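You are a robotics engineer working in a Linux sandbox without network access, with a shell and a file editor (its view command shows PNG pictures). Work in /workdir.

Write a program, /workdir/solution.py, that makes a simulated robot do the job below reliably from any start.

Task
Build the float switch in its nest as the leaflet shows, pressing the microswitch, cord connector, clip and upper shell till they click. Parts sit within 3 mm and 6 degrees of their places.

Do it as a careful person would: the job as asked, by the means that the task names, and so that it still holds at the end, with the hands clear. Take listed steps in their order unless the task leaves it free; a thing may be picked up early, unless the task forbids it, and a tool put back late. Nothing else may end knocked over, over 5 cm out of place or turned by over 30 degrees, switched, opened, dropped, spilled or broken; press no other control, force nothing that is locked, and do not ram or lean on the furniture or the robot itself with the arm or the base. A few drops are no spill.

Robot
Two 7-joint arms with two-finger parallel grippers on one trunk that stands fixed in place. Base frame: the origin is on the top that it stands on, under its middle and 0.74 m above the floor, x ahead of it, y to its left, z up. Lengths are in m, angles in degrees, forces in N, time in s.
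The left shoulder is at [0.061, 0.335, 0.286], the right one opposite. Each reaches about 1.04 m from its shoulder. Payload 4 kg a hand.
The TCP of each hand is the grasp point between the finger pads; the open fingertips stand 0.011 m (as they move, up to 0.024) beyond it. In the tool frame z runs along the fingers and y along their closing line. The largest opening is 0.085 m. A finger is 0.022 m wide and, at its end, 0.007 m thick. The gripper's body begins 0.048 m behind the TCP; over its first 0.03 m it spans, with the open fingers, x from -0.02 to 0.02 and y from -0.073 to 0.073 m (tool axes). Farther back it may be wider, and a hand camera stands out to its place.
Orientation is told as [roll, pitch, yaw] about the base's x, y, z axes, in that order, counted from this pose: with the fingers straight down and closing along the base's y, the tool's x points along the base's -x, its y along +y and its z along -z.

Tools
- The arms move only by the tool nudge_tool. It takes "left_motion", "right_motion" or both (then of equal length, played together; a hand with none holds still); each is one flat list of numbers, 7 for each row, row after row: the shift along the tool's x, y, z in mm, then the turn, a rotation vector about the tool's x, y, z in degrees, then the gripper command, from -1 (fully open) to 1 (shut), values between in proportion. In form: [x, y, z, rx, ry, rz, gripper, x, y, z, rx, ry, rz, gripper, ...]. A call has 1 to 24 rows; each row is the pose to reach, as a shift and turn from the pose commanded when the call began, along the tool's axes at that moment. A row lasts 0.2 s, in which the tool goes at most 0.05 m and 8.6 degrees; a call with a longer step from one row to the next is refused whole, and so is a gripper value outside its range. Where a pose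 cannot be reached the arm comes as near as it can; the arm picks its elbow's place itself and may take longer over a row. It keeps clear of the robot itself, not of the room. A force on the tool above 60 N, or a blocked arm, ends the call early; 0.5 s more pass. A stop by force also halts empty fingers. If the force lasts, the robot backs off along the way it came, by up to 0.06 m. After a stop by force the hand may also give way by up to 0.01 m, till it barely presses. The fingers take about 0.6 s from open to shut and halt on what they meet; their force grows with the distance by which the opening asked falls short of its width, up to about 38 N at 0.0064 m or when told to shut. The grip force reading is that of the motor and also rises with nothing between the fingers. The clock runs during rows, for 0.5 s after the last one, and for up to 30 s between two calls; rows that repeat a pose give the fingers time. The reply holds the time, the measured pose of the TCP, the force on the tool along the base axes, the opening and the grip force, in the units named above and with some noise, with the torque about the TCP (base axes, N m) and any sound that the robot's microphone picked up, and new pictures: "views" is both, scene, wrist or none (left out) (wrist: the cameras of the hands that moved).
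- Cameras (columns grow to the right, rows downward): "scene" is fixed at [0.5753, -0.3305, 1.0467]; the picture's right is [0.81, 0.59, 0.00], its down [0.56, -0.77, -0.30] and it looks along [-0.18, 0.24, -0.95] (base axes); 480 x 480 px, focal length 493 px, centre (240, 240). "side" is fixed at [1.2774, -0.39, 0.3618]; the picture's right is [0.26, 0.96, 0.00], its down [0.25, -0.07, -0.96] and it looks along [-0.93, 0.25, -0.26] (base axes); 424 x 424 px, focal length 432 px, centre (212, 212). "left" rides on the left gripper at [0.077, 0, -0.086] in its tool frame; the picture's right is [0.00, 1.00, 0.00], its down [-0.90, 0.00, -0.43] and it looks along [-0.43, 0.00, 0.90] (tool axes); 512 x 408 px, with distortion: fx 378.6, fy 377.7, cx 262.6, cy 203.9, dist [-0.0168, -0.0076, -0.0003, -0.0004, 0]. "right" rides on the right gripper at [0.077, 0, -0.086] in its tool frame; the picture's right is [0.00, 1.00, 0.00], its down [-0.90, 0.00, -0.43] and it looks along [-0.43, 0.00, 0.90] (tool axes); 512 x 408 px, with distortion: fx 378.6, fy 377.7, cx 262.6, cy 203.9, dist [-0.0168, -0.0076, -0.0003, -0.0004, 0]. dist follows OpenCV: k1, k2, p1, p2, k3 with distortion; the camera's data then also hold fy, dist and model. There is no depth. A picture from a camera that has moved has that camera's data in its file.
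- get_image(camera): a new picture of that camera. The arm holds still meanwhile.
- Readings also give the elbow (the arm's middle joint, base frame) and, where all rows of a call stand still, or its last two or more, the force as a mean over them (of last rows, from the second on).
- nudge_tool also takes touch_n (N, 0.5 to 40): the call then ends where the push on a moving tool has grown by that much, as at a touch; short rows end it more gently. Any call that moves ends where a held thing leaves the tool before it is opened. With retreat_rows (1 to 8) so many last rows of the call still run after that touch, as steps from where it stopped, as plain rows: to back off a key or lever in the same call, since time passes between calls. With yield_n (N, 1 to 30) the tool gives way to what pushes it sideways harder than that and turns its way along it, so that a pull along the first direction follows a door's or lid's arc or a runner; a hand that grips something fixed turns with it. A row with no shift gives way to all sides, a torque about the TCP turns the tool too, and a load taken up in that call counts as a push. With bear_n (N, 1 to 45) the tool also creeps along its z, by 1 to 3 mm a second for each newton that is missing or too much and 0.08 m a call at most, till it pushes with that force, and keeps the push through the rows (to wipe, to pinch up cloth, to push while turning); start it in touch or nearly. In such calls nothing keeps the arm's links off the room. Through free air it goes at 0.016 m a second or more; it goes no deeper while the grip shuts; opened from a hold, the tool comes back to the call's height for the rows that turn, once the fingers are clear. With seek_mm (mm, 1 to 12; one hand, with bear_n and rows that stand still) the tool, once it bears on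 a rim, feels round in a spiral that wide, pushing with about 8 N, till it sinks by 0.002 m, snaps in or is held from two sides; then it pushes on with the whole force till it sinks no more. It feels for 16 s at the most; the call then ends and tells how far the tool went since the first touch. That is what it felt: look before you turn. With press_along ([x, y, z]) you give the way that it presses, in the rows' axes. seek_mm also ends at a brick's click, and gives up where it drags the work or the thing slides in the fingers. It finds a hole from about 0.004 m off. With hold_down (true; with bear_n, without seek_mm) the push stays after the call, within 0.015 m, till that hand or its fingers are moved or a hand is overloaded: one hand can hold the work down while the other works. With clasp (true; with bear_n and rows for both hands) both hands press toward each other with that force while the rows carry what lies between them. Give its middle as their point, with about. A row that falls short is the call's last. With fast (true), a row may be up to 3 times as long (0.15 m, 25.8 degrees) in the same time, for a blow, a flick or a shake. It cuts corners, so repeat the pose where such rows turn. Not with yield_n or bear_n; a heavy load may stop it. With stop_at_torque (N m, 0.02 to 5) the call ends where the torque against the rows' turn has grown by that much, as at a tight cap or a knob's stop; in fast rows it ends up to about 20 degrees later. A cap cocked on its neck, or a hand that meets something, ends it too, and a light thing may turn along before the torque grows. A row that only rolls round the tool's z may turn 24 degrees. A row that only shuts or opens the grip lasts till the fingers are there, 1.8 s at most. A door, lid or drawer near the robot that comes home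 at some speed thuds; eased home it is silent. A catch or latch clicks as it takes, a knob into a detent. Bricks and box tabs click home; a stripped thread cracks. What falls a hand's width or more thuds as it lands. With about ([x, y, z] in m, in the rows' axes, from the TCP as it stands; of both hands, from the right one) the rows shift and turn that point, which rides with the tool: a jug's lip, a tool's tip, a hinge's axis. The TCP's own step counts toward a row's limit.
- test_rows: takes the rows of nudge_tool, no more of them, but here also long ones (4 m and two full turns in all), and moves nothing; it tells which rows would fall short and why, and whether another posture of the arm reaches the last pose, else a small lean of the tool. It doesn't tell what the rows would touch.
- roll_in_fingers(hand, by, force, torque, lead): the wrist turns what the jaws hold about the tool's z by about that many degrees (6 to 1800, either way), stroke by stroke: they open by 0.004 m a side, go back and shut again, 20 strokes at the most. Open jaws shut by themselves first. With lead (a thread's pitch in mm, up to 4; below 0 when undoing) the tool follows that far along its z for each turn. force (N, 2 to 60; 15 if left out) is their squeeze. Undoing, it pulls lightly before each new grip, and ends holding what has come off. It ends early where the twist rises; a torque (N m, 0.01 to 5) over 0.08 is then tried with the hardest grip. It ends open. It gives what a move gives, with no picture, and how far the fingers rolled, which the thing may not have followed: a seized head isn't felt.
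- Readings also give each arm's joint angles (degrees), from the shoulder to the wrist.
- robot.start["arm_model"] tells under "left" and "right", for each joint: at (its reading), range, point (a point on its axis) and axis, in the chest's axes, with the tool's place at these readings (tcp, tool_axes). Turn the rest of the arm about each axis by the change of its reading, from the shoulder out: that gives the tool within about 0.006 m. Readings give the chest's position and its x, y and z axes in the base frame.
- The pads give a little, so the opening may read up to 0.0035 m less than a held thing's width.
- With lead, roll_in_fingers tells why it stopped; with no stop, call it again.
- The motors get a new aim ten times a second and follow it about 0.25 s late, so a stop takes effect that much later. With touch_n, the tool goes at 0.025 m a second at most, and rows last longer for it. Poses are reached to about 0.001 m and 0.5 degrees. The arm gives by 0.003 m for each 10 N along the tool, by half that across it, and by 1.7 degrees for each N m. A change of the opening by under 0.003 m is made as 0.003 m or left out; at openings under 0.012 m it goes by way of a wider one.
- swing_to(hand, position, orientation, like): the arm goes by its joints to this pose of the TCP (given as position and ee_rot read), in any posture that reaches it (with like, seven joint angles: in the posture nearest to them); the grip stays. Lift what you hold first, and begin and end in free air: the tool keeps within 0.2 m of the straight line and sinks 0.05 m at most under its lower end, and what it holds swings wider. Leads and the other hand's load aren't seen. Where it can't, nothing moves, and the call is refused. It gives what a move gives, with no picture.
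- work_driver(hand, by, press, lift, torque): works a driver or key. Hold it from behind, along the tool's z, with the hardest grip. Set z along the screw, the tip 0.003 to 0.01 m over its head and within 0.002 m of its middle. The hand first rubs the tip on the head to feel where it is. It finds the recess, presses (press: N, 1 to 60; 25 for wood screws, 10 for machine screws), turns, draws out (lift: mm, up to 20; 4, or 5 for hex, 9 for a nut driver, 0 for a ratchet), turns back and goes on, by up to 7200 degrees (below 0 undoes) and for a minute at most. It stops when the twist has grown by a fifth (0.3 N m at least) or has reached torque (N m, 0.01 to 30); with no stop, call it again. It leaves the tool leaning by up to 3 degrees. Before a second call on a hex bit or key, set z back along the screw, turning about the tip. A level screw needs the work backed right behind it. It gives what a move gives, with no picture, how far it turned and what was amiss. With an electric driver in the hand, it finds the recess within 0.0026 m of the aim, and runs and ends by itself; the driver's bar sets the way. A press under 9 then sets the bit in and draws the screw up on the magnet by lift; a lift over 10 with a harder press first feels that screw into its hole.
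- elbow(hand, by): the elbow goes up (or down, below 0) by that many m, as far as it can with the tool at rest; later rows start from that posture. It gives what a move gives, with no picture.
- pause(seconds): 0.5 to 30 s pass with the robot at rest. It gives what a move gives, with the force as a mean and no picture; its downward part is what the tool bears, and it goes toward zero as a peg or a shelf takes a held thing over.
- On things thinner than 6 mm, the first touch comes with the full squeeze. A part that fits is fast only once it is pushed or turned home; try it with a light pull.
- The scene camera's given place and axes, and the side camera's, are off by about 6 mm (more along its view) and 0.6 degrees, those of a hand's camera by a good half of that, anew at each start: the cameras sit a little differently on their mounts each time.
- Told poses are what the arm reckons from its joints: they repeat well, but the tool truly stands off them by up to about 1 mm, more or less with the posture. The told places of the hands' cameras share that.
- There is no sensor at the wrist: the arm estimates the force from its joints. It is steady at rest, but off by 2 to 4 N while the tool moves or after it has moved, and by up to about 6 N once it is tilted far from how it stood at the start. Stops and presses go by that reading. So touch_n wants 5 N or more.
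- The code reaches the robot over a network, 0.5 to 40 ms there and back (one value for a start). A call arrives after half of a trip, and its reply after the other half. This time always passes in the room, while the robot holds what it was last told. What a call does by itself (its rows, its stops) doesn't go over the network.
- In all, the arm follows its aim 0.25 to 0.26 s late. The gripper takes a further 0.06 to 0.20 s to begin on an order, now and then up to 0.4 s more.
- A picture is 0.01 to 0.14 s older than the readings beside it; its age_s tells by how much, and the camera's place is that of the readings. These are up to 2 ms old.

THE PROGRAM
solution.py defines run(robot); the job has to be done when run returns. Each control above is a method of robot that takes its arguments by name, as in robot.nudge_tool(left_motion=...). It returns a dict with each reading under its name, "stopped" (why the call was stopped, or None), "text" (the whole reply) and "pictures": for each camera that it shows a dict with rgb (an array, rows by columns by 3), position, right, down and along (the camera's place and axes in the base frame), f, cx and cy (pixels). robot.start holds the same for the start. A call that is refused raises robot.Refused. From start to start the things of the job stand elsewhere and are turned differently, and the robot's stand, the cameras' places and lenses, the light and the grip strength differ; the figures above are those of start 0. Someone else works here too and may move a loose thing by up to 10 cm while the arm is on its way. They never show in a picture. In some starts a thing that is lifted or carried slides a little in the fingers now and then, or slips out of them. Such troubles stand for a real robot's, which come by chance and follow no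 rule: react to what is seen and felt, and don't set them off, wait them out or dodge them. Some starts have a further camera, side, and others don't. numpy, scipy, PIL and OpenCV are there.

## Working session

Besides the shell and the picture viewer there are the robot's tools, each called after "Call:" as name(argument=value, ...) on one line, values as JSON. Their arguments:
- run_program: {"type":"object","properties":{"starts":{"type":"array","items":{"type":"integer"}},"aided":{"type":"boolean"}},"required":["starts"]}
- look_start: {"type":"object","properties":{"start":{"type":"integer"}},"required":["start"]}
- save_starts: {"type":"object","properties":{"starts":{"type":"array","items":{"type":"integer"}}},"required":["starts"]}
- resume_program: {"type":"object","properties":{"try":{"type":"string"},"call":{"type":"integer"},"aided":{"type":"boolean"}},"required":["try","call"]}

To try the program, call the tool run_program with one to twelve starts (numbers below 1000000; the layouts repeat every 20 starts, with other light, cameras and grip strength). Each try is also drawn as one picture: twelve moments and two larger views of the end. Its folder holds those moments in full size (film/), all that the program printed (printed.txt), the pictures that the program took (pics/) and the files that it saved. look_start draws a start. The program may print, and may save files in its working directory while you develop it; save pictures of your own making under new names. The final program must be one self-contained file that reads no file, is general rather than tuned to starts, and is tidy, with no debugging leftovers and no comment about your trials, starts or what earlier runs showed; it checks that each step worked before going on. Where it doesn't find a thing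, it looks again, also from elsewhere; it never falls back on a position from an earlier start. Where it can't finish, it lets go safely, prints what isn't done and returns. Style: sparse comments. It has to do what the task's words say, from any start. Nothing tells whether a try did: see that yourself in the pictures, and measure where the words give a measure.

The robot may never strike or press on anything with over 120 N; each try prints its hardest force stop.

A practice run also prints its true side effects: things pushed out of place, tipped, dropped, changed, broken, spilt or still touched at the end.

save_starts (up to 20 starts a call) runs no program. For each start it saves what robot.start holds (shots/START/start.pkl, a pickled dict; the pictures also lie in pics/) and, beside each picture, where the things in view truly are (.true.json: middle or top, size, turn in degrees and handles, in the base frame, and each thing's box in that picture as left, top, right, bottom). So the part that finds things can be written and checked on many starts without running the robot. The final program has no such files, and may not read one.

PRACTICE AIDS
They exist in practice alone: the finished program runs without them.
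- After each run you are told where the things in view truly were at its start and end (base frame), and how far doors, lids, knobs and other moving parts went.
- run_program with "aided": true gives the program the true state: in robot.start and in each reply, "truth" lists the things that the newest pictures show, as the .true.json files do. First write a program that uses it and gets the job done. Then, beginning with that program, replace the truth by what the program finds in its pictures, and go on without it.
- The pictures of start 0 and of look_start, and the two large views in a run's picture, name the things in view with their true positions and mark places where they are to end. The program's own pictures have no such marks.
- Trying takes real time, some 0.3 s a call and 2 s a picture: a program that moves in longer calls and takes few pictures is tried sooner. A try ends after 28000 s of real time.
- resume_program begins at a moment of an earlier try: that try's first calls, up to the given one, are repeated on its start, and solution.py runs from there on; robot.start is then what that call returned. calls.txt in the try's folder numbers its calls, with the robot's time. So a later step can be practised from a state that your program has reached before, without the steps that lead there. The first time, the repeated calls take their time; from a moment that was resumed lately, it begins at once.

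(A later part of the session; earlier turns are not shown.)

View /workdir/view/a.png

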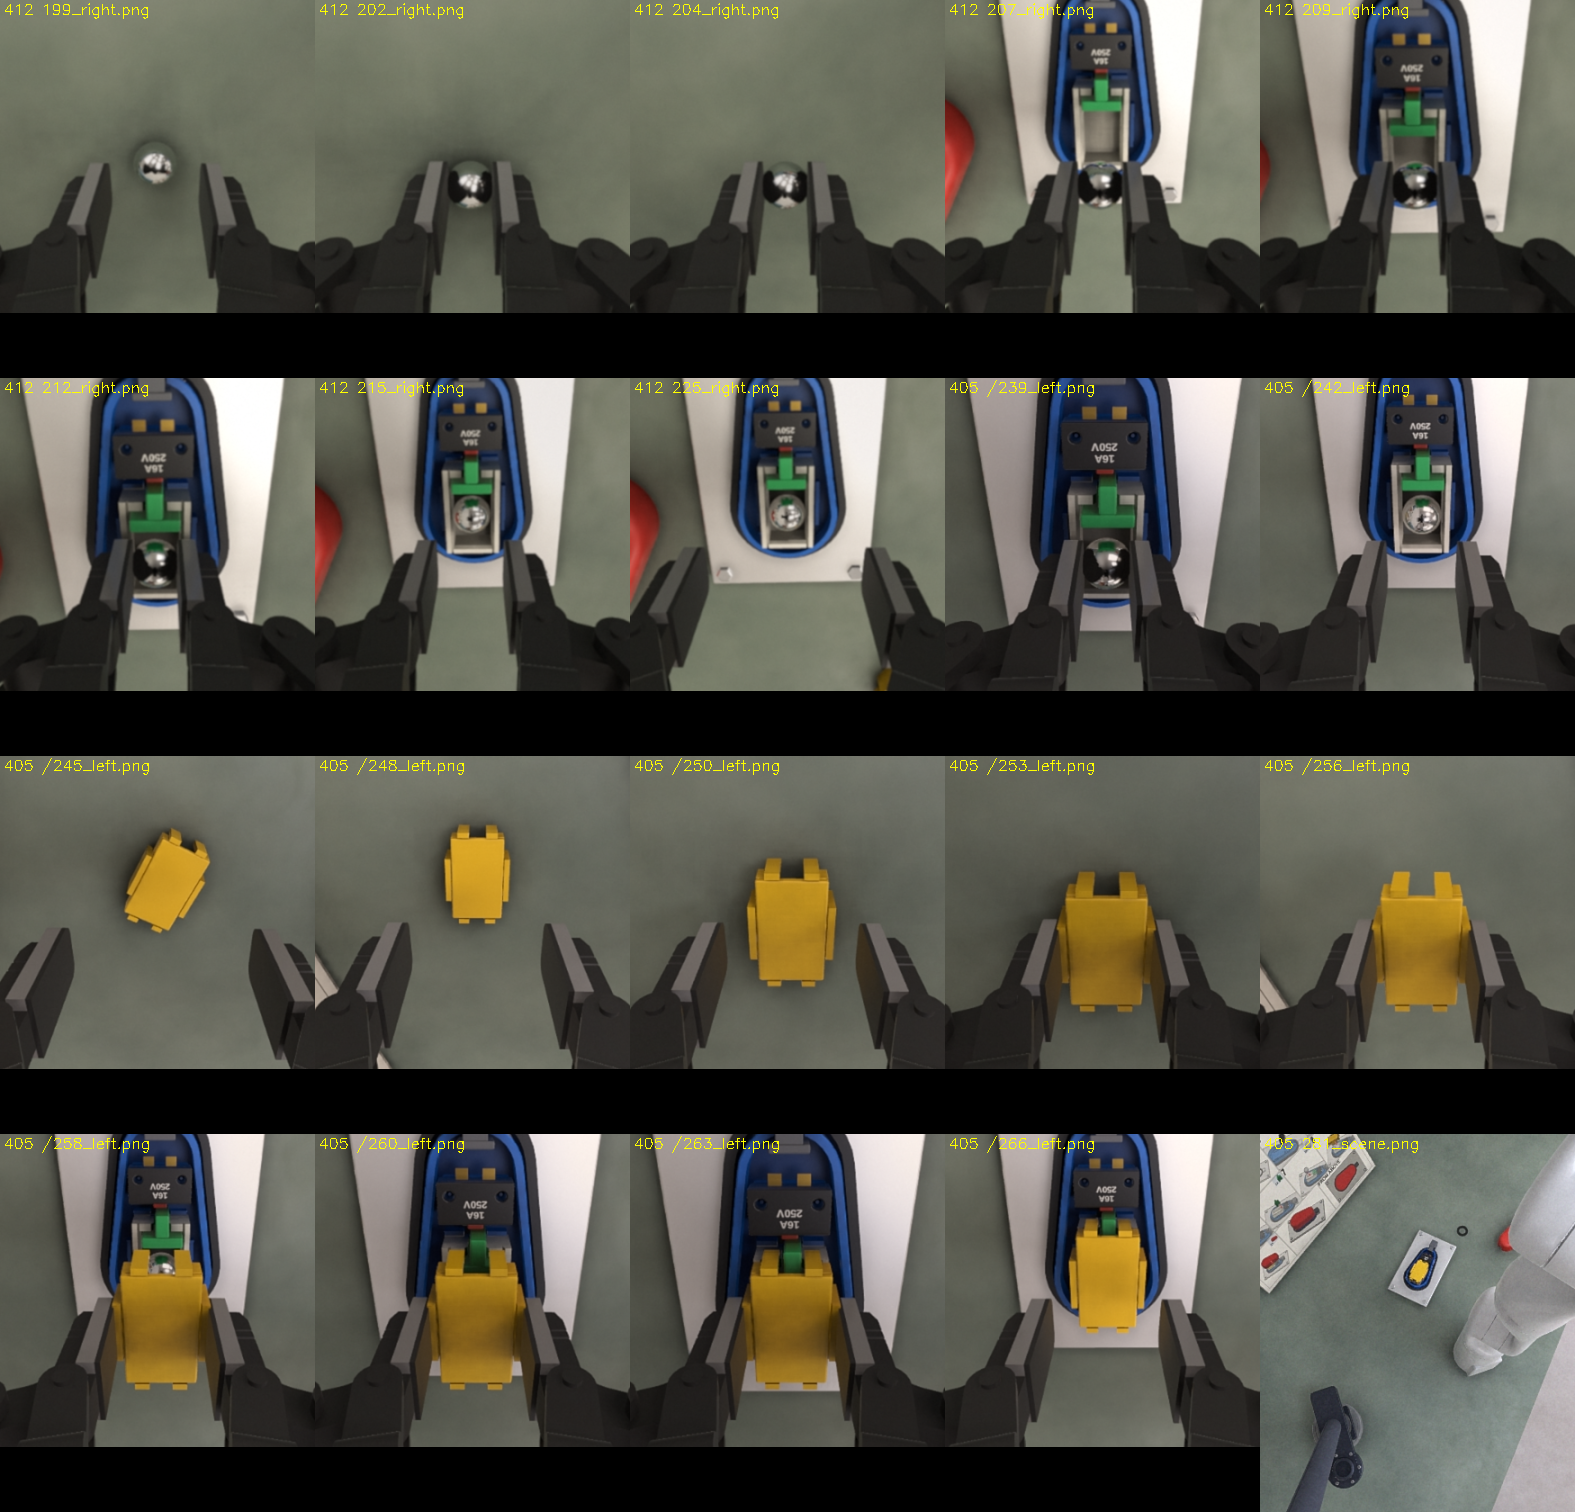

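Call:
run_program(starts=[428,429,430,431,432,433,434,435,436,437,438,439])

```text
start 428: the program ran to its end; ended at 394 s after 251 calls; force stops 0; side effects: none; picture: runs/144_start428/film.png
truly, at the start (base frame, m): lower shell middle [0.147, -0.121, 0.009], turned -99.0 degrees; ball cage middle [0.419, 0.028, 0.008], turned 77.0 degrees; striker middle [0.272, -0.134, 0.01], turned 108.0 degrees; steel ball middle [0.472, -0.055, 0.01], turned -112.0 degrees; microswitch middle [0.081, -0.164, 0.005], turned -112.0 degrees; cord connector middle [0.31, 0.033, 0.008], turned 69.0 degrees; cage clip middle [0.508, 0.067, 0.008], turned 62.0 degrees; upper shell middle [0.406, -0.206, 0.014], turned -16.0 degrees; leaflet middle [0.42, 0.278, 0.133], turned 11.0 degrees
truly, at the end (base frame, m): lower shell middle [0.302, -0.05, 0.017], turned 0.0 degrees; ball cage middle [0.284, -0.05, 0.02], turned 0.0 degrees; striker middle [0.305, -0.05, 0.025], turned 0.0 degrees; steel ball middle [0.281, -0.05, 0.024], turned -112.0 degrees; microswitch middle [0.324, -0.05, 0.023], turned 0.0 degrees; cord connector middle [0.36, -0.051, 0.022], turned -1.0 degrees; cage clip middle [0.284, -0.05, 0.032], turned 0.0 degrees; upper shell middle [0.302, -0.05, 0.032], turned 0.0 degrees
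The float switch is built.

start 429: the program ran to its end; ended at 451 s after 276 calls; force stops 0; side effects: none; picture: runs/144_start429/film.png
truly, at the start (base frame, m): lower shell middle [0.504, -0.241, 0.009], turned 126.0 degrees; ball cage middle [0.555, 0.078, 0.008], turned -6.0 degrees; striker middle [0.375, -0.085, 0.01], turned -69.0 degrees; steel ball middle [0.677, 0.06, 0.01], turned 129.0 degrees; microswitch middle [0.31, -0.132, 0.005], turned 109.0 degrees; cord connector middle [0.44, 0.091, 0.008], turned -137.0 degrees; cage clip middle [0.348, 0.07, 0.008], turned -179.0 degrees; upper shell middle [0.745, -0.131, 0.014], turned -144.0 degrees; leaflet middle [0.419, 0.281, 0.133], turned -3.0 degrees
truly, at the end (base frame, m): lower shell middle [0.502, -0.05, 0.017], turned 0.0 degrees; ball cage middle [0.484, -0.05, 0.02], turned 0.0 degrees; striker middle [0.505, -0.049, 0.025], turned 0.0 degrees; steel ball middle [0.481, -0.05, 0.024], turned 109.0 degrees; microswitch middle [0.524, -0.05, 0.023], turned 0.0 degrees; cord connector middle [0.56, -0.05, 0.022], turned -1.0 degrees; cage clip middle [0.484, -0.05, 0.032], turned -180.0 degrees; upper shell middle [0.502, -0.05, 0.032], turned 0.0 degrees
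Trouble: the striker is not as it was seen
The float switch is built.

start 430: the program ran to its end; ended at 414 s after 266 calls; force stops 0; side effects: none; picture: runs/144_start430/film.png
truly, at the start (base frame, m): lower shell middle [0.419, -0.272, 0.009], turned 52.0 degrees; ball cage middle [0.341, -0.119, 0.008], turned -131.0 degrees; striker middle [0.573, -0.243, 0.01], turned -49.0 degrees; steel ball middle [0.362, -0.034, 0.01], turned 143.0 degrees; microswitch middle [0.347, 0.017, 0.005], turned -108.0 degrees; cord connector middle [0.508, 0.103, 0.008], turned -127.0 degrees; cage clip middle [0.571, 0.132, 0.008], turned -149.0 degrees; upper shell middle [0.646, 0.026, 0.014], turned -164.0 degrees; leaflet middle [0.495, 0.281, 0.133], turned 2.0 degrees
truly, at the end (base frame, m): lower shell middle [0.452, -0.05, 0.017], turned 0.0 degrees; ball cage middle [0.434, -0.05, 0.02], turned 0.0 degrees; striker middle [0.455, -0.051, 0.025], turned -1.0 degrees; steel ball middle [0.431, -0.05, 0.024], turned 124.0 degrees; microswitch middle [0.474, -0.05, 0.023], turned 0.0 degrees; cord connector middle [0.51, -0.05, 0.022], turned 0.0 degrees; cage clip middle [0.434, -0.05, 0.032], turned 180.0 degrees; upper shell middle [0.452, -0.05, 0.032], turned 0.0 degrees
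Trouble: the striker is not as it was seen
The float switch is built.

start 431: the program ran to its end; ended at 434 s after 279 calls; force stops 0; side effects: none; picture: runs/144_start431/film.png
truly, at the start (base frame, m): lower shell middle [0.148, -0.037, 0.009], turned 17.0 degrees; ball cage middle [0.41, -0.188, 0.008], turned -98.0 degrees; striker middle [0.365, 0.165, 0.01], turned -84.0 degrees; steel ball middle [0.426, 0.037, 0.01], turned -87.0 degrees; microswitch middle [0.488, 0.064, 0.005], turned -58.0 degrees; cord connector middle [0.64, -0.213, 0.008], turned 23.0 degrees; cage clip middle [0.298, -0.176, 0.008], turned 52.0 degrees; upper shell middle [0.638, -0.002, 0.014], turned 47.0 degrees; leaflet middle [0.393, 0.312, 0.133], turned -6.0 degrees
truly, at the end (base frame, m): lower shell middle [0.402, -0.05, 0.017], turned 0.0 degrees; ball cage middle [0.385, -0.05, 0.02], turned 0.0 degrees; striker middle [0.406, -0.05, 0.025], turned 0.0 degrees; steel ball middle [0.382, -0.05, 0.024], turned -87.0 degrees; microswitch middle [0.424, -0.05, 0.023], turned 0.0 degrees; cord connector middle [0.46, -0.05, 0.022], turned -1.0 degrees; cage clip middle [0.385, -0.05, 0.032], turned 1.0 degrees; upper shell middle [0.402, -0.05, 0.032], turned 0.0 degrees
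Trouble: the ball cage slipped out of the fingers
The float switch is built.

start 432: the program ran to its end; ended at 412 s after 250 calls; force stops 0; side effects: none; picture: runs/144_start432/film.png
truly, at the start (base frame, m): lower shell middle [0.138, -0.203, 0.009], turned -117.0 degrees; ball cage middle [0.449, -0.228, 0.008], turned -19.0 degrees; striker middle [0.379, 0.117, 0.01], turned -3.0 degrees; steel ball middle [0.262, -0.474, 0.01], turned 11.0 degrees; microswitch middle [0.317, 0.034, 0.005], turned 127.0 degrees; cord connector middle [0.345, -0.281, 0.008], turned 117.0 degrees; cage clip middle [0.213, 0.026, 0.008], turned 60.0 degrees; upper shell middle [0.416, -0.097, 0.014], turned 70.0 degrees; leaflet middle [0.653, -0.168, 0.133], turned -72.0 degrees
truly, at the end (base frame, m): lower shell middle [0.3, -0.152, 0.017], turned -90.0 degrees; ball cage middle [0.3, -0.135, 0.02], turned -90.0 degrees; striker middle [0.3, -0.156, 0.025], turned -90.0 degrees; steel ball middle [0.3, -0.131, 0.024], turned 1.0 degrees; microswitch middle [0.3, -0.174, 0.023], turned -90.0 degrees; cord connector middle [0.3, -0.21, 0.022], turned -90.0 degrees; cage clip middle [0.3, -0.135, 0.032], turned 90.0 degrees; upper shell middle [0.3, -0.152, 0.032], turned -90.0 degrees
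The float switch is built.

start 433: the program ran to its end; ended at 386 s after 248 calls; force stops 0; side effects: none; picture: runs/144_start433/film.png
truly, at the start (base frame, m): lower shell middle [0.205, -0.054, 0.009], turned 39.0 degrees; ball cage middle [0.423, -0.169, 0.008], turned 173.0 degrees; striker middle [0.498, 0.039, 0.01], turned 77.0 degrees; steel ball middle [0.535, -0.177, 0.01], turned 5.0 degrees; microswitch middle [0.43, 0.088, 0.005], turned 129.0 degrees; cord connector middle [0.308, -0.059, 0.008], turned 164.0 degrees; cage clip middle [0.623, 0.032, 0.008], turned -50.0 degrees; upper shell middle [0.322, -0.212, 0.014], turned 157.0 degrees; leaflet middle [0.468, 0.313, 0.133], turned 8.0 degrees
truly, at the end (base frame, m): lower shell middle [0.452, -0.05, 0.017], turned -1.0 degrees; ball cage middle [0.434, -0.05, 0.02], turned 0.0 degrees; striker middle [0.455, -0.05, 0.025], turned -1.0 degrees; steel ball middle [0.431, -0.05, 0.024], turned 4.0 degrees; microswitch middle [0.474, -0.05, 0.023], turned -1.0 degrees; cord connector middle [0.51, -0.051, 0.022], turned 0.0 degrees; cage clip middle [0.434, -0.05, 0.032], turned 0.0 degrees; upper shell middle [0.452, -0.05, 0.032], turned 0.0 degrees
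The float switch is built.

start 434: the program ran to its end; ended at 491 s after 296 calls; force stops 0; side effects: none; picture: runs/144_start434/film.png
truly, at the start (base frame, m): lower shell middle [0.333, -0.12, 0.009], turned 136.0 degrees; ball cage middle [0.175, -0.073, 0.008], turned -61.0 degrees; striker middle [0.651, 0.001, 0.01], turned 92.0 degrees; steel ball middle [0.726, -0.235, 0.01], turned -139.0 degrees; microswitch middle [0.539, -0.152, 0.005], turned -144.0 degrees; cord connector middle [0.526, -0.218, 0.008], turned 38.0 degrees; cage clip middle [0.375, 0.062, 0.008], turned 57.0 degrees; upper shell middle [0.754, -0.021, 0.014], turned 97.0 degrees; leaflet middle [0.472, 0.294, 0.133], turned -6.0 degrees
truly, at the end (base frame, m): lower shell middle [0.502, -0.05, 0.017], turned 0.0 degrees; ball cage middle [0.485, -0.05, 0.02], turned 0.0 degrees; striker middle [0.507, -0.05, 0.025], turned -1.0 degrees; steel ball middle [0.482, -0.05, 0.024], turned -99.0 degrees; microswitch middle [0.524, -0.05, 0.023], turned 0.0 degrees; cord connector middle [0.56, -0.05, 0.022], turned 0.0 degrees; cage clip middle [0.485, -0.05, 0.032], turned 1.0 degrees; upper shell middle [0.502, -0.05, 0.032], turned 0.0 degrees
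Trouble: the lower shell slipped out of the fingers
The float switch is built.

start 435: the program ran to its end; ended at 618 s after 339 calls; force stops 0; side effects: none; picture: runs/144_start435/film.png
truly, at the start (base frame, m): lower shell middle [0.294, -0.111, 0.009], turned 132.0 degrees; ball cage middle [0.295, -0.383, 0.008], turned -80.0 degrees; striker middle [0.412, -0.199, 0.01], turned 49.0 degrees; steel ball middle [0.392, -0.329, 0.01], turned 20.0 degrees; microswitch middle [0.125, -0.1, 0.005], turned -22.0 degrees; cord connector middle [0.424, -0.392, 0.008], turned -27.0 degrees; cage clip middle [0.18, -0.315, 0.008], turned 138.0 degrees; upper shell middle [0.512, -0.293, 0.014], turned 62.0 degrees; leaflet middle [0.497, 0.011, 0.133], turned -39.0 degrees
truly, at the end (base frame, m): lower shell middle [0.213, -0.214, 0.017], turned -45.0 degrees; ball cage middle [0.201, -0.201, 0.02], turned -45.0 degrees; striker middle [0.216, -0.216, 0.025], turned -45.0 degrees; steel ball middle [0.198, -0.199, 0.024], turned -110.0 degrees; microswitch middle [0.229, -0.23, 0.023], turned -45.0 degrees; cord connector middle [0.254, -0.255, 0.022], turned -45.0 degrees; cage clip middle [0.201, -0.201, 0.032], turned 135.0 degrees; upper shell middle [0.213, -0.214, 0.032], turned -45.0 degrees
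The float switch is built.

start 436: the program ran to its end; ended at 427 s after 272 calls; force stops 0; side effects: none; picture: runs/144_start436/film.png
truly, at the start (base frame, m): lower shell middle [0.122, -0.034, 0.009], turned -33.0 degrees; ball cage middle [0.518, 0.071, 0.008], turned -35.0 degrees; striker middle [0.266, 0.011, 0.01], turned 175.0 degrees; steel ball middle [0.34, 0.066, 0.01], turned -15.0 degrees; microswitch middle [0.205, 0.11, 0.005], turned 5.0 degrees; cord connector middle [0.5, -0.227, 0.008], turned -11.0 degrees; cage clip middle [0.253, -0.083, 0.008], turned 26.0 degrees; upper shell middle [0.641, -0.102, 0.014], turned 105.0 degrees; leaflet middle [0.393, 0.262, 0.133], turned 2.0 degrees
truly, at the end (base frame, m): lower shell middle [0.403, -0.05, 0.017], turned 0.0 degrees; ball cage middle [0.385, -0.05, 0.02], turned 0.0 degrees; striker middle [0.406, -0.05, 0.025], turned 0.0 degrees; steel ball middle [0.381, -0.05, 0.024], turned -16.0 degrees; microswitch middle [0.425, -0.05, 0.023], turned 0.0 degrees; cord connector middle [0.461, -0.05, 0.022], turned 0.0 degrees; cage clip middle [0.385, -0.05, 0.032], turned 0.0 degrees; upper shell middle [0.402, -0.05, 0.032], turned 0.0 degrees
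The float switch is built.

start 437: the program ran to its end; ended at 438 s after 259 calls; force stops 0; side effects: none; picture: runs/144_start437/film.png
truly, at the start (base frame, m): lower shell middle [0.237, -0.215, 0.009], turned -153.0 degrees; ball cage middle [0.228, -0.037, 0.008], turned 174.0 degrees; striker middle [0.246, 0.037, 0.01], turned 39.0 degrees; steel ball middle [0.603, -0.134, 0.01], turned -58.0 degrees; microswitch middle [0.188, 0.02, 0.005], turned 32.0 degrees; cord connector middle [0.335, -0.267, 0.008], turned -166.0 degrees; cage clip middle [0.464, -0.175, 0.008], turned -143.0 degrees; upper shell middle [0.488, 0.031, 0.014], turned -61.0 degrees; leaflet middle [0.425, 0.257, 0.133], turned -8.0 degrees
truly, at the end (base frame, m): lower shell middle [0.402, -0.1, 0.017], turned 0.0 degrees; ball cage middle [0.384, -0.101, 0.02], turned 0.0 degrees; striker middle [0.405, -0.101, 0.025], turned 0.0 degrees; steel ball middle [0.381, -0.101, 0.024], turned -97.0 degrees; microswitch middle [0.424, -0.1, 0.023], turned 0.0 degrees; cord connector middle [0.46, -0.1, 0.022], turned 0.0 degrees; cage clip middle [0.384, -0.101, 0.032], turned 180.0 degrees; upper shell middle [0.402, -0.1, 0.032], turned 0.0 degrees
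Trouble: the upper shell is not as it was seen
The float switch is built.

start 438: the program ran to its end; ended at 377 s after 250 calls; force stops 0; side effects: none; picture: runs/144_start438/film.png
truly, at the start (base frame, m): lower shell middle [0.419, 0.093, 0.009], turned -31.0 degrees; ball cage middle [0.41, -0.292, 0.008], turned 68.0 degrees; striker middle [0.361, 0.008, 0.01], turned -75.0 degrees; steel ball middle [0.172, -0.244, 0.01], turned 32.0 degrees; microswitch middle [0.243, 0.118, 0.005], turned -42.0 degrees; cord connector middle [0.301, 0.018, 0.008], turned 66.0 degrees; cage clip middle [0.201, 0.056, 0.008], turned 124.0 degrees; upper shell middle [0.314, -0.427, 0.014], turned 11.0 degrees; leaflet middle [0.652, -0.093, 0.133], turned -84.0 degrees
truly, at the end (base frame, m): lower shell middle [0.3, -0.152, 0.017], turned -90.0 degrees; ball cage middle [0.3, -0.135, 0.02], turned -90.0 degrees; striker middle [0.3, -0.155, 0.025], turned -90.0 degrees; steel ball middle [0.3, -0.132, 0.024], turned 161.0 degrees; microswitch middle [0.3, -0.175, 0.023], turned -91.0 degrees; cord connector middle [0.299, -0.21, 0.022], turned -90.0 degrees; cage clip middle [0.3, -0.135, 0.032], turned 89.0 degrees; upper shell middle [0.3, -0.152, 0.032], turned -90.0 degrees
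The float switch is built.

start 439: the program ran to its end; ended at 543 s after 325 calls; force stops 0; side effects: none; picture: runs/144_start439/film.png
truly, at the start (base frame, m): lower shell middle [0.384, -0.19, 0.009], turned -65.0 degrees; ball cage middle [0.294, -0.211, 0.008], turned -40.0 degrees; striker middle [0.474, -0.254, 0.01], turned -18.0 degrees; steel ball middle [0.57, 0.016, 0.01], turned -27.0 degrees; microswitch middle [0.554, 0.079, 0.005], turned -58.0 degrees; cord connector middle [0.608, -0.203, 0.008], turned 94.0 degrees; cage clip middle [0.23, -0.009, 0.008], turned 26.0 degrees; upper shell middle [0.662, -0.059, 0.014], turned 115.0 degrees; leaflet middle [0.558, 0.25, 0.133], turned 11.0 degrees
truly, at the end (base frame, m): lower shell middle [0.502, -0.1, 0.017], turned 0.0 degrees; ball cage middle [0.485, -0.099, 0.02], turned 0.0 degrees; striker middle [0.506, -0.099, 0.025], turned 0.0 degrees; steel ball middle [0.481, -0.099, 0.024], turned -45.0 degrees; microswitch middle [0.525, -0.1, 0.023], turned 0.0 degrees; cord connector middle [0.56, -0.1, 0.022], turned 0.0 degrees; cage clip middle [0.485, -0.099, 0.032], turned 0.0 degrees; upper shell middle [0.502, -0.1, 0.032], turned 0.0 degrees
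Trouble: the cord connector slipped out of the fingers
Trouble: the cord connector is not as it was seen
The float switch is built.
```

Call:
run_program(starts=[440,441,442,443,444,445,446,447,448,449,450,451])

```text
start 440: the program ran to its end; ended at 451 s after 280 calls; force stops 0; side effects: none; picture: runs/145_start440/film.png
truly, at the start (base frame, m): lower shell middle [0.15, 0.067, 0.009], turned -81.0 degrees; ball cage middle [0.26, -0.038, 0.008], turned 13.0 degrees; striker middle [0.405, -0.215, 0.01], turned -114.0 degrees; steel ball middle [0.501, -0.2, 0.01], turned -26.0 degrees; microswitch middle [0.28, -0.171, 0.005], turned 154.0 degrees; cord connector middle [0.424, 0.046, 0.008], turned -91.0 degrees; cage clip middle [0.721, -0.03, 0.008], turned 28.0 degrees; upper shell middle [0.514, -0.35, 0.014], turned -64.0 degrees; leaflet middle [0.433, 0.254, 0.133], turned -5.0 degrees
truly, at the end (base frame, m): lower shell middle [0.452, -0.1, 0.017], turned 0.0 degrees; ball cage middle [0.435, -0.1, 0.02], turned 0.0 degrees; striker middle [0.455, -0.1, 0.025], turned -1.0 degrees; steel ball middle [0.431, -0.099, 0.024], turned -25.0 degrees; microswitch middle [0.474, -0.1, 0.023], turned 0.0 degrees; cord connector middle [0.51, -0.1, 0.022], turned -1.0 degrees; cage clip middle [0.435, -0.1, 0.032], turned 0.0 degrees; upper shell middle [0.452, -0.1, 0.032], turned 0.0 degrees
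Trouble: the clip is not as it was seen
The float switch is built.

start 441: the program ran to its end; ended at 441 s after 273 calls; force stops 0; side effects: none; picture: runs/145_start441/film.png
truly, at the start (base frame, m): lower shell middle [0.41, 0.081, 0.009], turned 147.0 degrees; ball cage middle [0.294, -0.182, 0.008], turned 87.0 degrees; striker middle [0.281, -0.077, 0.01], turned 38.0 degrees; steel ball middle [0.616, -0.081, 0.01], turned -126.0 degrees; microswitch middle [0.184, -0.176, 0.005], turned 151.0 degrees; cord connector middle [0.528, 0.001, 0.008], turned -111.0 degrees; cage clip middle [0.734, -0.087, 0.008], turned 59.0 degrees; upper shell middle [0.399, -0.247, 0.014], turned 166.0 degrees; leaflet middle [0.417, 0.258, 0.133], turned 3.0 degrees
truly, at the end (base frame, m): lower shell middle [0.453, -0.1, 0.017], turned 0.0 degrees; ball cage middle [0.435, -0.1, 0.02], turned 0.0 degrees; striker middle [0.456, -0.1, 0.025], turned 1.0 degrees; steel ball middle [0.432, -0.1, 0.024], turned -125.0 degrees; microswitch middle [0.475, -0.1, 0.023], turned 0.0 degrees; cord connector middle [0.511, -0.1, 0.022], turned -1.0 degrees; cage clip middle [0.435, -0.1, 0.032], turned -180.0 degrees; upper shell middle [0.452, -0.1, 0.032], turned 0.0 degrees
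Trouble: the ball cage is not as it was seen
The float switch is built.

start 442: the program ran to its end; ended at 362 s after 254 calls; force stops 0; side effects: none; picture: runs/145_start442/film.png
truly, at the start (base frame, m): lower shell middle [0.35, -0.112, 0.009], turned -92.0 degrees; ball cage middle [0.387, 0.142, 0.008], turned -87.0 degrees; striker middle [0.209, 0.006, 0.01], turned -44.0 degrees; steel ball middle [0.564, 0.045, 0.01], turned -83.0 degrees; microswitch middle [0.273, -0.054, 0.005], turned 0.0 degrees; cord connector middle [0.524, 0.041, 0.008], turned -58.0 degrees; cage clip middle [0.723, 0.064, 0.008], turned -30.0 degrees; upper shell middle [0.7, -0.053, 0.014], turned 21.0 degrees; leaflet middle [0.498, 0.31, 0.133], turned -5.0 degrees
truly, at the end (base frame, m): lower shell middle [0.502, -0.05, 0.017], turned 0.0 degrees; ball cage middle [0.484, -0.051, 0.02], turned 0.0 degrees; striker middle [0.505, -0.05, 0.025], turned 0.0 degrees; steel ball middle [0.481, -0.051, 0.024], turned -82.0 degrees; microswitch middle [0.524, -0.05, 0.023], turned 0.0 degrees; cord connector middle [0.56, -0.05, 0.022], turned 0.0 degrees; cage clip middle [0.484, -0.051, 0.032], turned 0.0 degrees; upper shell middle [0.502, -0.05, 0.032], turned 0.0 degrees
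The float switch is built.

start 443: the program ran to its end; ended at 389 s after 263 calls; force stops 0; side effects: none; picture: runs/145_start443/film.png
truly, at the start (base frame, m): lower shell middle [0.366, -0.175, 0.009], turned -130.0 degrees; ball cage middle [0.321, -0.013, 0.008], turned -74.0 degrees; striker middle [0.319, 0.103, 0.01], turned -34.0 degrees; steel ball middle [0.739, 0.13, 0.01], turned -36.0 degrees; microswitch middle [0.38, -0.06, 0.005], turned 35.0 degrees; cord connector middle [0.524, -0.183, 0.008], turned 55.0 degrees; cage clip middle [0.537, 0.112, 0.008], turned 80.0 degrees; upper shell middle [0.639, 0.064, 0.014], turned 91.0 degrees; leaflet middle [0.592, 0.299, 0.133], turned -4.0 degrees
truly, at the end (base frame, m): lower shell middle [0.502, -0.05, 0.017], turned 1.0 degrees; ball cage middle [0.484, -0.05, 0.02], turned 1.0 degrees; striker middle [0.505, -0.05, 0.025], turned 1.0 degrees; steel ball middle [0.481, -0.05, 0.024], turned -37.0 degrees; microswitch middle [0.524, -0.05, 0.023], turned 1.0 degrees; cord connector middle [0.56, -0.049, 0.022], turned 1.0 degrees; cage clip middle [0.484, -0.05, 0.032], turned 0.0 degrees; upper shell middle [0.502, -0.05, 0.032], turned 1.0 degrees
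The float switch is built.

start 444: the program ran to its end; ended at 371 s after 250 calls; force stops 0; side effects: none; picture: runs/145_start444/film.png
truly, at the start (base frame, m): lower shell middle [0.324, -0.122, 0.009], turned -131.0 degrees; ball cage middle [0.33, 0.086, 0.008], turned 59.0 degrees; striker middle [0.371, -0.033, 0.01], turned -122.0 degrees; steel ball middle [0.641, -0.205, 0.01], turned -66.0 degrees; microswitch middle [0.496, -0.166, 0.005], turned 162.0 degrees; cord connector middle [0.553, -0.14, 0.008], turned 41.0 degrees; cage clip middle [0.668, 0.073, 0.008], turned 80.0 degrees; upper shell middle [0.414, 0.084, 0.014], turned -93.0 degrees; leaflet middle [0.404, 0.276, 0.133], turned -6.0 degrees
truly, at the end (base frame, m): lower shell middle [0.502, -0.05, 0.017], turned 0.0 degrees; ball cage middle [0.484, -0.05, 0.02], turned 0.0 degrees; striker middle [0.505, -0.05, 0.025], turned 0.0 degrees; steel ball middle [0.481, -0.049, 0.024], turned -26.0 degrees; microswitch middle [0.524, -0.05, 0.023], turned 0.0 degrees; cord connector middle [0.56, -0.05, 0.022], turned 0.0 degrees; cage clip middle [0.484, -0.05, 0.032], turned 0.0 degrees; upper shell middle [0.502, -0.05, 0.032], turned 0.0 degrees
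The float switch is built.

start 445: the program ran to its end; ended at 532 s after 319 calls; force stops 0; side effects: none; picture: runs/145_start445/film.png
truly, at the start (base frame, m): lower shell middle [0.007, -0.187, 0.009], turned 12.0 degrees; ball cage middle [0.406, -0.355, 0.008], turned 54.0 degrees; striker middle [0.128, -0.214, 0.01], turned 89.0 degrees; steel ball middle [0.228, -0.368, 0.01], turned -153.0 degrees; microswitch middle [0.268, -0.091, 0.005], turned -126.0 degrees; cord connector middle [0.501, -0.311, 0.008], turned 19.0 degrees; cage clip middle [0.365, -0.154, 0.008], turned 108.0 degrees; upper shell middle [0.296, -0.534, 0.014], turned 110.0 degrees; leaflet middle [0.544, -0.04, 0.133], turned -53.0 degrees
truly, at the end (base frame, m): lower shell middle [0.284, -0.284, 0.017], turned -45.0 degrees; ball cage middle [0.271, -0.272, 0.02], turned -45.0 degrees; striker middle [0.287, -0.287, 0.025], turned -44.0 degrees; steel ball middle [0.269, -0.27, 0.024], turned -118.0 degrees; microswitch middle [0.3, -0.3, 0.023], turned -45.0 degrees; cord connector middle [0.326, -0.325, 0.022], turned -45.0 degrees; cage clip middle [0.271, -0.272, 0.032], turned 135.0 degrees; upper shell middle [0.284, -0.284, 0.032], turned -44.0 degrees
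The float switch is built.

start 446: the program ran to its end; ended at 463 s after 272 calls; force stops 0; side effects: none; picture: runs/145_start446/film.png
truly, at the start (base frame, m): lower shell middle [0.236, 0.009, 0.009], turned -178.0 degrees; ball cage middle [0.338, -0.026, 0.008], turned -172.0 degrees; striker middle [0.258, -0.158, 0.01], turned -166.0 degrees; steel ball middle [0.606, 0.062, 0.01], turned -115.0 degrees; microswitch middle [0.328, 0.138, 0.005], turned 106.0 degrees; cord connector middle [0.605, -0.143, 0.008], turned -151.0 degrees; cage clip middle [0.399, -0.219, 0.008], turned 163.0 degrees; upper shell middle [0.809, -0.122, 0.014], turned -49.0 degrees; leaflet middle [0.594, 0.275, 0.133], turned 19.0 degrees
truly, at the end (base frame, m): lower shell middle [0.502, -0.05, 0.017], turned 0.0 degrees; ball cage middle [0.484, -0.05, 0.02], turned 0.0 degrees; striker middle [0.505, -0.05, 0.025], turned 0.0 degrees; steel ball middle [0.48, -0.05, 0.024], turned -115.0 degrees; microswitch middle [0.524, -0.05, 0.023], turned 0.0 degrees; cord connector middle [0.56, -0.05, 0.022], turned 0.0 degrees; cage clip middle [0.484, -0.05, 0.032], turned 180.0 degrees; upper shell middle [0.502, -0.05, 0.032], turned 0.0 degrees
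The float switch is built.

start 447: the program ran to its end; ended at 612 s after 346 calls; force stops 0; side effects: none; picture: runs/145_start447/film.png
truly, at the start (base frame, m): lower shell middle [0.163, 0.049, 0.009], turned 22.0 degrees; ball cage middle [0.17, -0.044, 0.008], turned 35.0 degrees; striker middle [0.189, -0.11, 0.01], turned 60.0 degrees; steel ball middle [0.422, 0.036, 0.01], turned 55.0 degrees; microswitch middle [0.099, 0.134, 0.005], turned -166.0 degrees; cord connector middle [0.385, -0.237, 0.008], turned -70.0 degrees; cage clip middle [0.121, -0.172, 0.008], turned 24.0 degrees; upper shell middle [0.435, -0.084, 0.014], turned -114.0 degrees; leaflet middle [0.639, -0.073, 0.133], turned -87.0 degrees
truly, at the end (base frame, m): lower shell middle [0.3, -0.052, 0.017], turned -90.0 degrees; ball cage middle [0.3, -0.034, 0.02], turned -90.0 degrees; striker middle [0.301, -0.055, 0.025], turned -89.0 degrees; steel ball middle [0.3, -0.031, 0.024], turned 45.0 degrees; microswitch middle [0.3, -0.074, 0.023], turned -90.0 degrees; cord connector middle [0.3, -0.11, 0.022], turned -90.0 degrees; cage clip middle [0.3, -0.034, 0.032], turned 90.0 degrees; upper shell middle [0.3, -0.052, 0.032], turned -90.0 degrees
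Trouble: the ball cage slipped out of the fingers
Trouble: the striker is not as it was seen
The float switch is built.

start 448: the program ran to its end; ended at 365 s after 249 calls; force stops 0; side effects: none; picture: runs/145_start448/film.png
truly, at the start (base frame, m): lower shell middle [0.147, -0.121, 0.009], turned -99.0 degrees; ball cage middle [0.419, 0.028, 0.008], turned 77.0 degrees; striker middle [0.272, -0.134, 0.01], turned 108.0 degrees; steel ball middle [0.472, -0.055, 0.01], turned -112.0 degrees; microswitch middle [0.081, -0.164, 0.005], turned -112.0 degrees; cord connector middle [0.31, 0.033, 0.008], turned 69.0 degrees; cage clip middle [0.508, 0.067, 0.008], turned 62.0 degrees; upper shell middle [0.406, -0.206, 0.014], turned -16.0 degrees; leaflet middle [0.42, 0.278, 0.133], turned 11.0 degrees
truly, at the end (base frame, m): lower shell middle [0.302, -0.05, 0.017], turned 0.0 degrees; ball cage middle [0.285, -0.05, 0.02], turned 0.0 degrees; striker middle [0.305, -0.05, 0.025], turned 0.0 degrees; steel ball middle [0.281, -0.05, 0.024], turned -112.0 degrees; microswitch middle [0.324, -0.05, 0.023], turned 0.0 degrees; cord connector middle [0.36, -0.05, 0.022], turned 0.0 degrees; cage clip middle [0.285, -0.05, 0.032], turned 0.0 degrees; upper shell middle [0.302, -0.05, 0.032], turned 0.0 degrees
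The float switch is built.

start 449: the program ran to its end; ended at 451 s after 286 calls; force stops 0; side effects: none; picture: runs/145_start449/film.png
truly, at the start (base frame, m): lower shell middle [0.504, -0.241, 0.009], turned 126.0 degrees; ball cage middle [0.555, 0.078, 0.008], turned -6.0 degrees; striker middle [0.375, -0.085, 0.01], turned -69.0 degrees; steel ball middle [0.677, 0.06, 0.01], turned 129.0 degrees; microswitch middle [0.31, -0.132, 0.005], turned 109.0 degrees; cord connector middle [0.44, 0.091, 0.008], turned -137.0 degrees; cage clip middle [0.348, 0.07, 0.008], turned -179.0 degrees; upper shell middle [0.745, -0.131, 0.014], turned -144.0 degrees; leaflet middle [0.419, 0.281, 0.133], turned -3.0 degrees
truly, at the end (base frame, m): lower shell middle [0.502, -0.05, 0.017], turned 0.0 degrees; ball cage middle [0.484, -0.05, 0.02], turned 0.0 degrees; striker middle [0.505, -0.05, 0.025], turned 0.0 degrees; steel ball middle [0.481, -0.05, 0.024], turned 88.0 degrees; microswitch middle [0.524, -0.05, 0.023], turned 0.0 degrees; cord connector middle [0.56, -0.05, 0.022], turned -1.0 degrees; cage clip middle [0.484, -0.05, 0.032], turned -180.0 degrees; upper shell middle [0.502, -0.05, 0.032], turned 0.0 degrees
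The float switch is built.

start 450: the program ran to its end; ended at 443 s after 267 calls; force stops 0; side effects: none; picture: runs/145_start450/film.png
truly, at the start (base frame, m): lower shell middle [0.419, -0.272, 0.009], turned 52.0 degrees; ball cage middle [0.341, -0.119, 0.008], turned -131.0 degrees; striker middle [0.573, -0.243, 0.01], turned -49.0 degrees; steel ball middle [0.362, -0.034, 0.01], turned 143.0 degrees; microswitch middle [0.347, 0.017, 0.005], turned -108.0 degrees; cord connector middle [0.508, 0.103, 0.008], turned -127.0 degrees; cage clip middle [0.571, 0.132, 0.008], turned -149.0 degrees; upper shell middle [0.646, 0.026, 0.014], turned -164.0 degrees; leaflet middle [0.495, 0.281, 0.133], turned 2.0 degrees
truly, at the end (base frame, m): lower shell middle [0.452, -0.05, 0.017], turned 0.0 degrees; ball cage middle [0.434, -0.05, 0.02], turned 1.0 degrees; striker middle [0.455, -0.049, 0.025], turned 1.0 degrees; steel ball middle [0.431, -0.05, 0.024], turned 143.0 degrees; microswitch middle [0.474, -0.05, 0.023], turned 1.0 degrees; cord connector middle [0.51, -0.05, 0.022], turned 0.0 degrees; cage clip middle [0.434, -0.05, 0.032], turned -179.0 degrees; upper shell middle [0.452, -0.05, 0.032], turned 0.0 degrees
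Trouble: the lower shell is not as it was seen
The float switch is built.

start 451: the program ran to its end; ended at 422 s after 268 calls; force stops 0; side effects: none; picture: runs/145_start451/film.png
truly, at the start (base frame, m): lower shell middle [0.148, -0.037, 0.009], turned 17.0 degrees; ball cage middle [0.41, -0.188, 0.008], turned -98.0 degrees; striker middle [0.365, 0.165, 0.01], turned -84.0 degrees; steel ball middle [0.426, 0.037, 0.01], turned -87.0 degrees; microswitch middle [0.488, 0.064, 0.005], turned -58.0 degrees; cord connector middle [0.64, -0.213, 0.008], turned 23.0 degrees; cage clip middle [0.298, -0.176, 0.008], turned 52.0 degrees; upper shell middle [0.638, -0.002, 0.014], turned 47.0 degrees; leaflet middle [0.393, 0.312, 0.133], turned -6.0 degrees
truly, at the end (base frame, m): lower shell middle [0.402, -0.05, 0.017], turned 0.0 degrees; ball cage middle [0.384, -0.05, 0.02], turned 0.0 degrees; striker middle [0.405, -0.05, 0.025], turned 0.0 degrees; steel ball middle [0.381, -0.05, 0.024], turned -87.0 degrees; microswitch middle [0.424, -0.05, 0.023], turned 0.0 degrees; cord connector middle [0.46, -0.05, 0.022], turned 0.0 degrees; cage clip middle [0.384, -0.05, 0.032], turned 0.0 degrees; upper shell middle [0.402, -0.05, 0.032], turned 0.0 degrees
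The float switch is built.
```

```bash
cd /workdir && for d in runs/14[2-5]_*; do cmp -s $d/solution.py solution.py || echo "differs $d"; done; echo "tries: $(ls -d runs/14[2-5]_* | wc -l)"; echo "with slips: $(grep -l slipped runs/14[2-5]_*/printed.txt | wc -l), slips: $(cat runs/14[2-5]_*/printed.txt | grep -c slipped)"; cat runs/14[2-5]_*/printed.txt | sed -E 's/the (lower shell|upper shell|ball cage|cord connector|microswitch|steel ball|striker|clip)/X/' | sort | uniq -c; grep -nE "dbg|note\(|truth|trace\(|VERBOSE|pickle|pose_text|[^.f]open\(" solution.py; grep -nE "^(import|from) " solution.py; grep -n "#" solution.py | grep -v -- "-----"; rm -rf __pycache__
```

```text
tries: 48
with slips: 10, slips: 13
     48 The float switch is built.
     15 Trouble: X is not as it was seen
     13 Trouble: X slipped out of the fingers
      1 Trouble: no hand could grip X where it lay
1022:    def open(self, width):
7:import collections
8:import contextlib
9:import copy
10:import functools
11:import itertools
12:import math
14:import cv2
15:import numpy as np
16:from numpy.linalg import inv
17:from scipy import ndimage
18:from scipy.spatial import ConvexHull
19:from scipy.spatial.transform import Rotation
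227:# Each stands on z = 0 with +x toward the cord's end of the float.
916:        # While the hand points down, the two can't be told apart in height; the one in the room is small.
1520:            score *= 0.83  # the few edges of its plain underside fit an upright cage, too
1572:# The fingers come down a stand's z and close along its y. Lie is how the part is to be set down; None means fitted.
1581:BENT = 32  # an elbow angle that leaves some reach to spare
1643:        # Between the shell's walls there may be room only for a grip across the corners.
1661:            # From over its narrow end, a shell hides the nest from the camera.
1922:        # The arm gives outward under load. The slant cancels that and keeps the loose parts from being jerked about.
```

View /workdir/runs/145_start451/film.png

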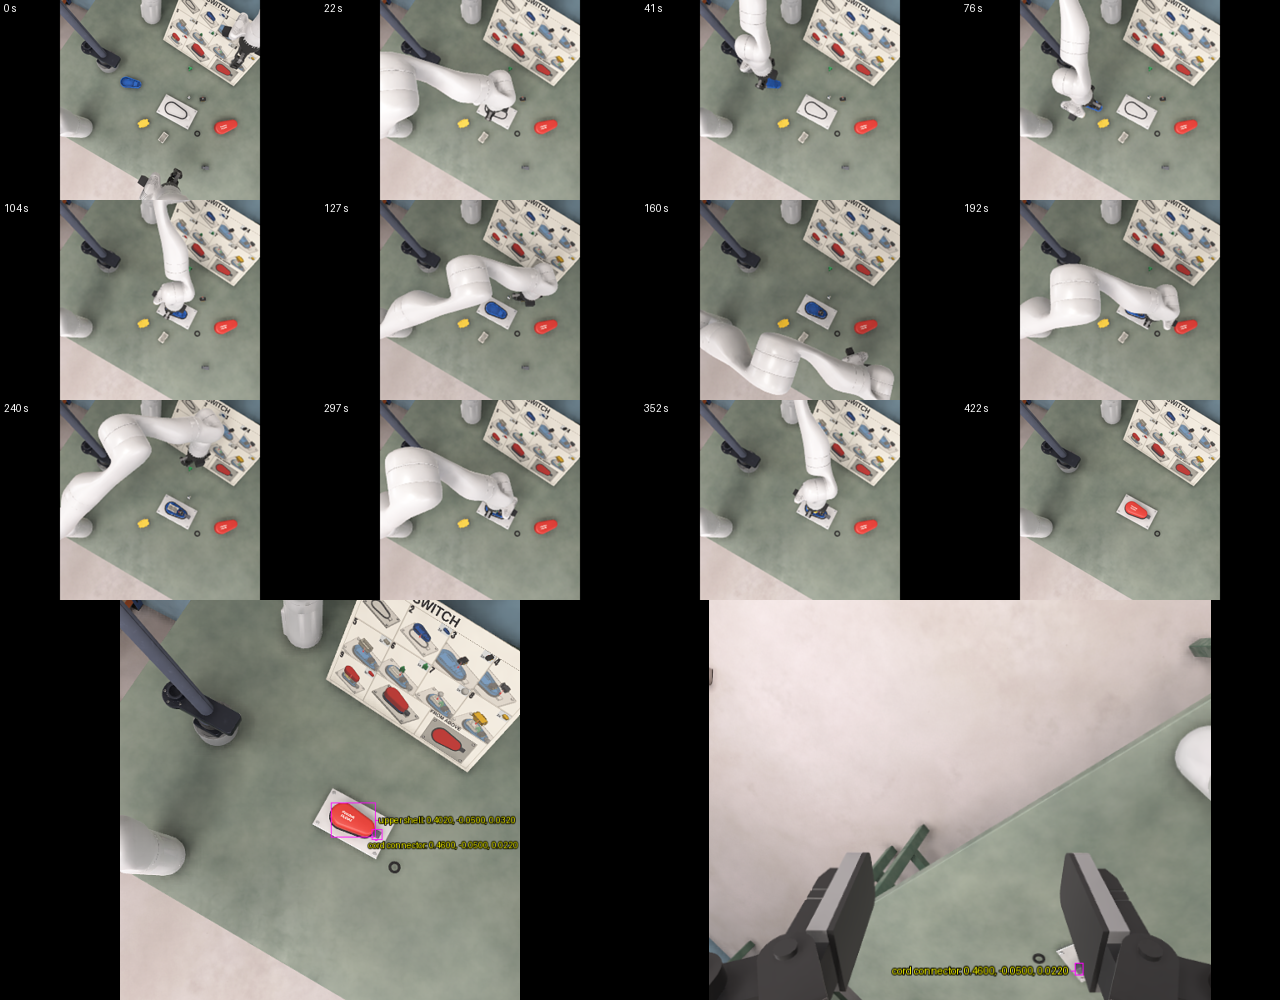

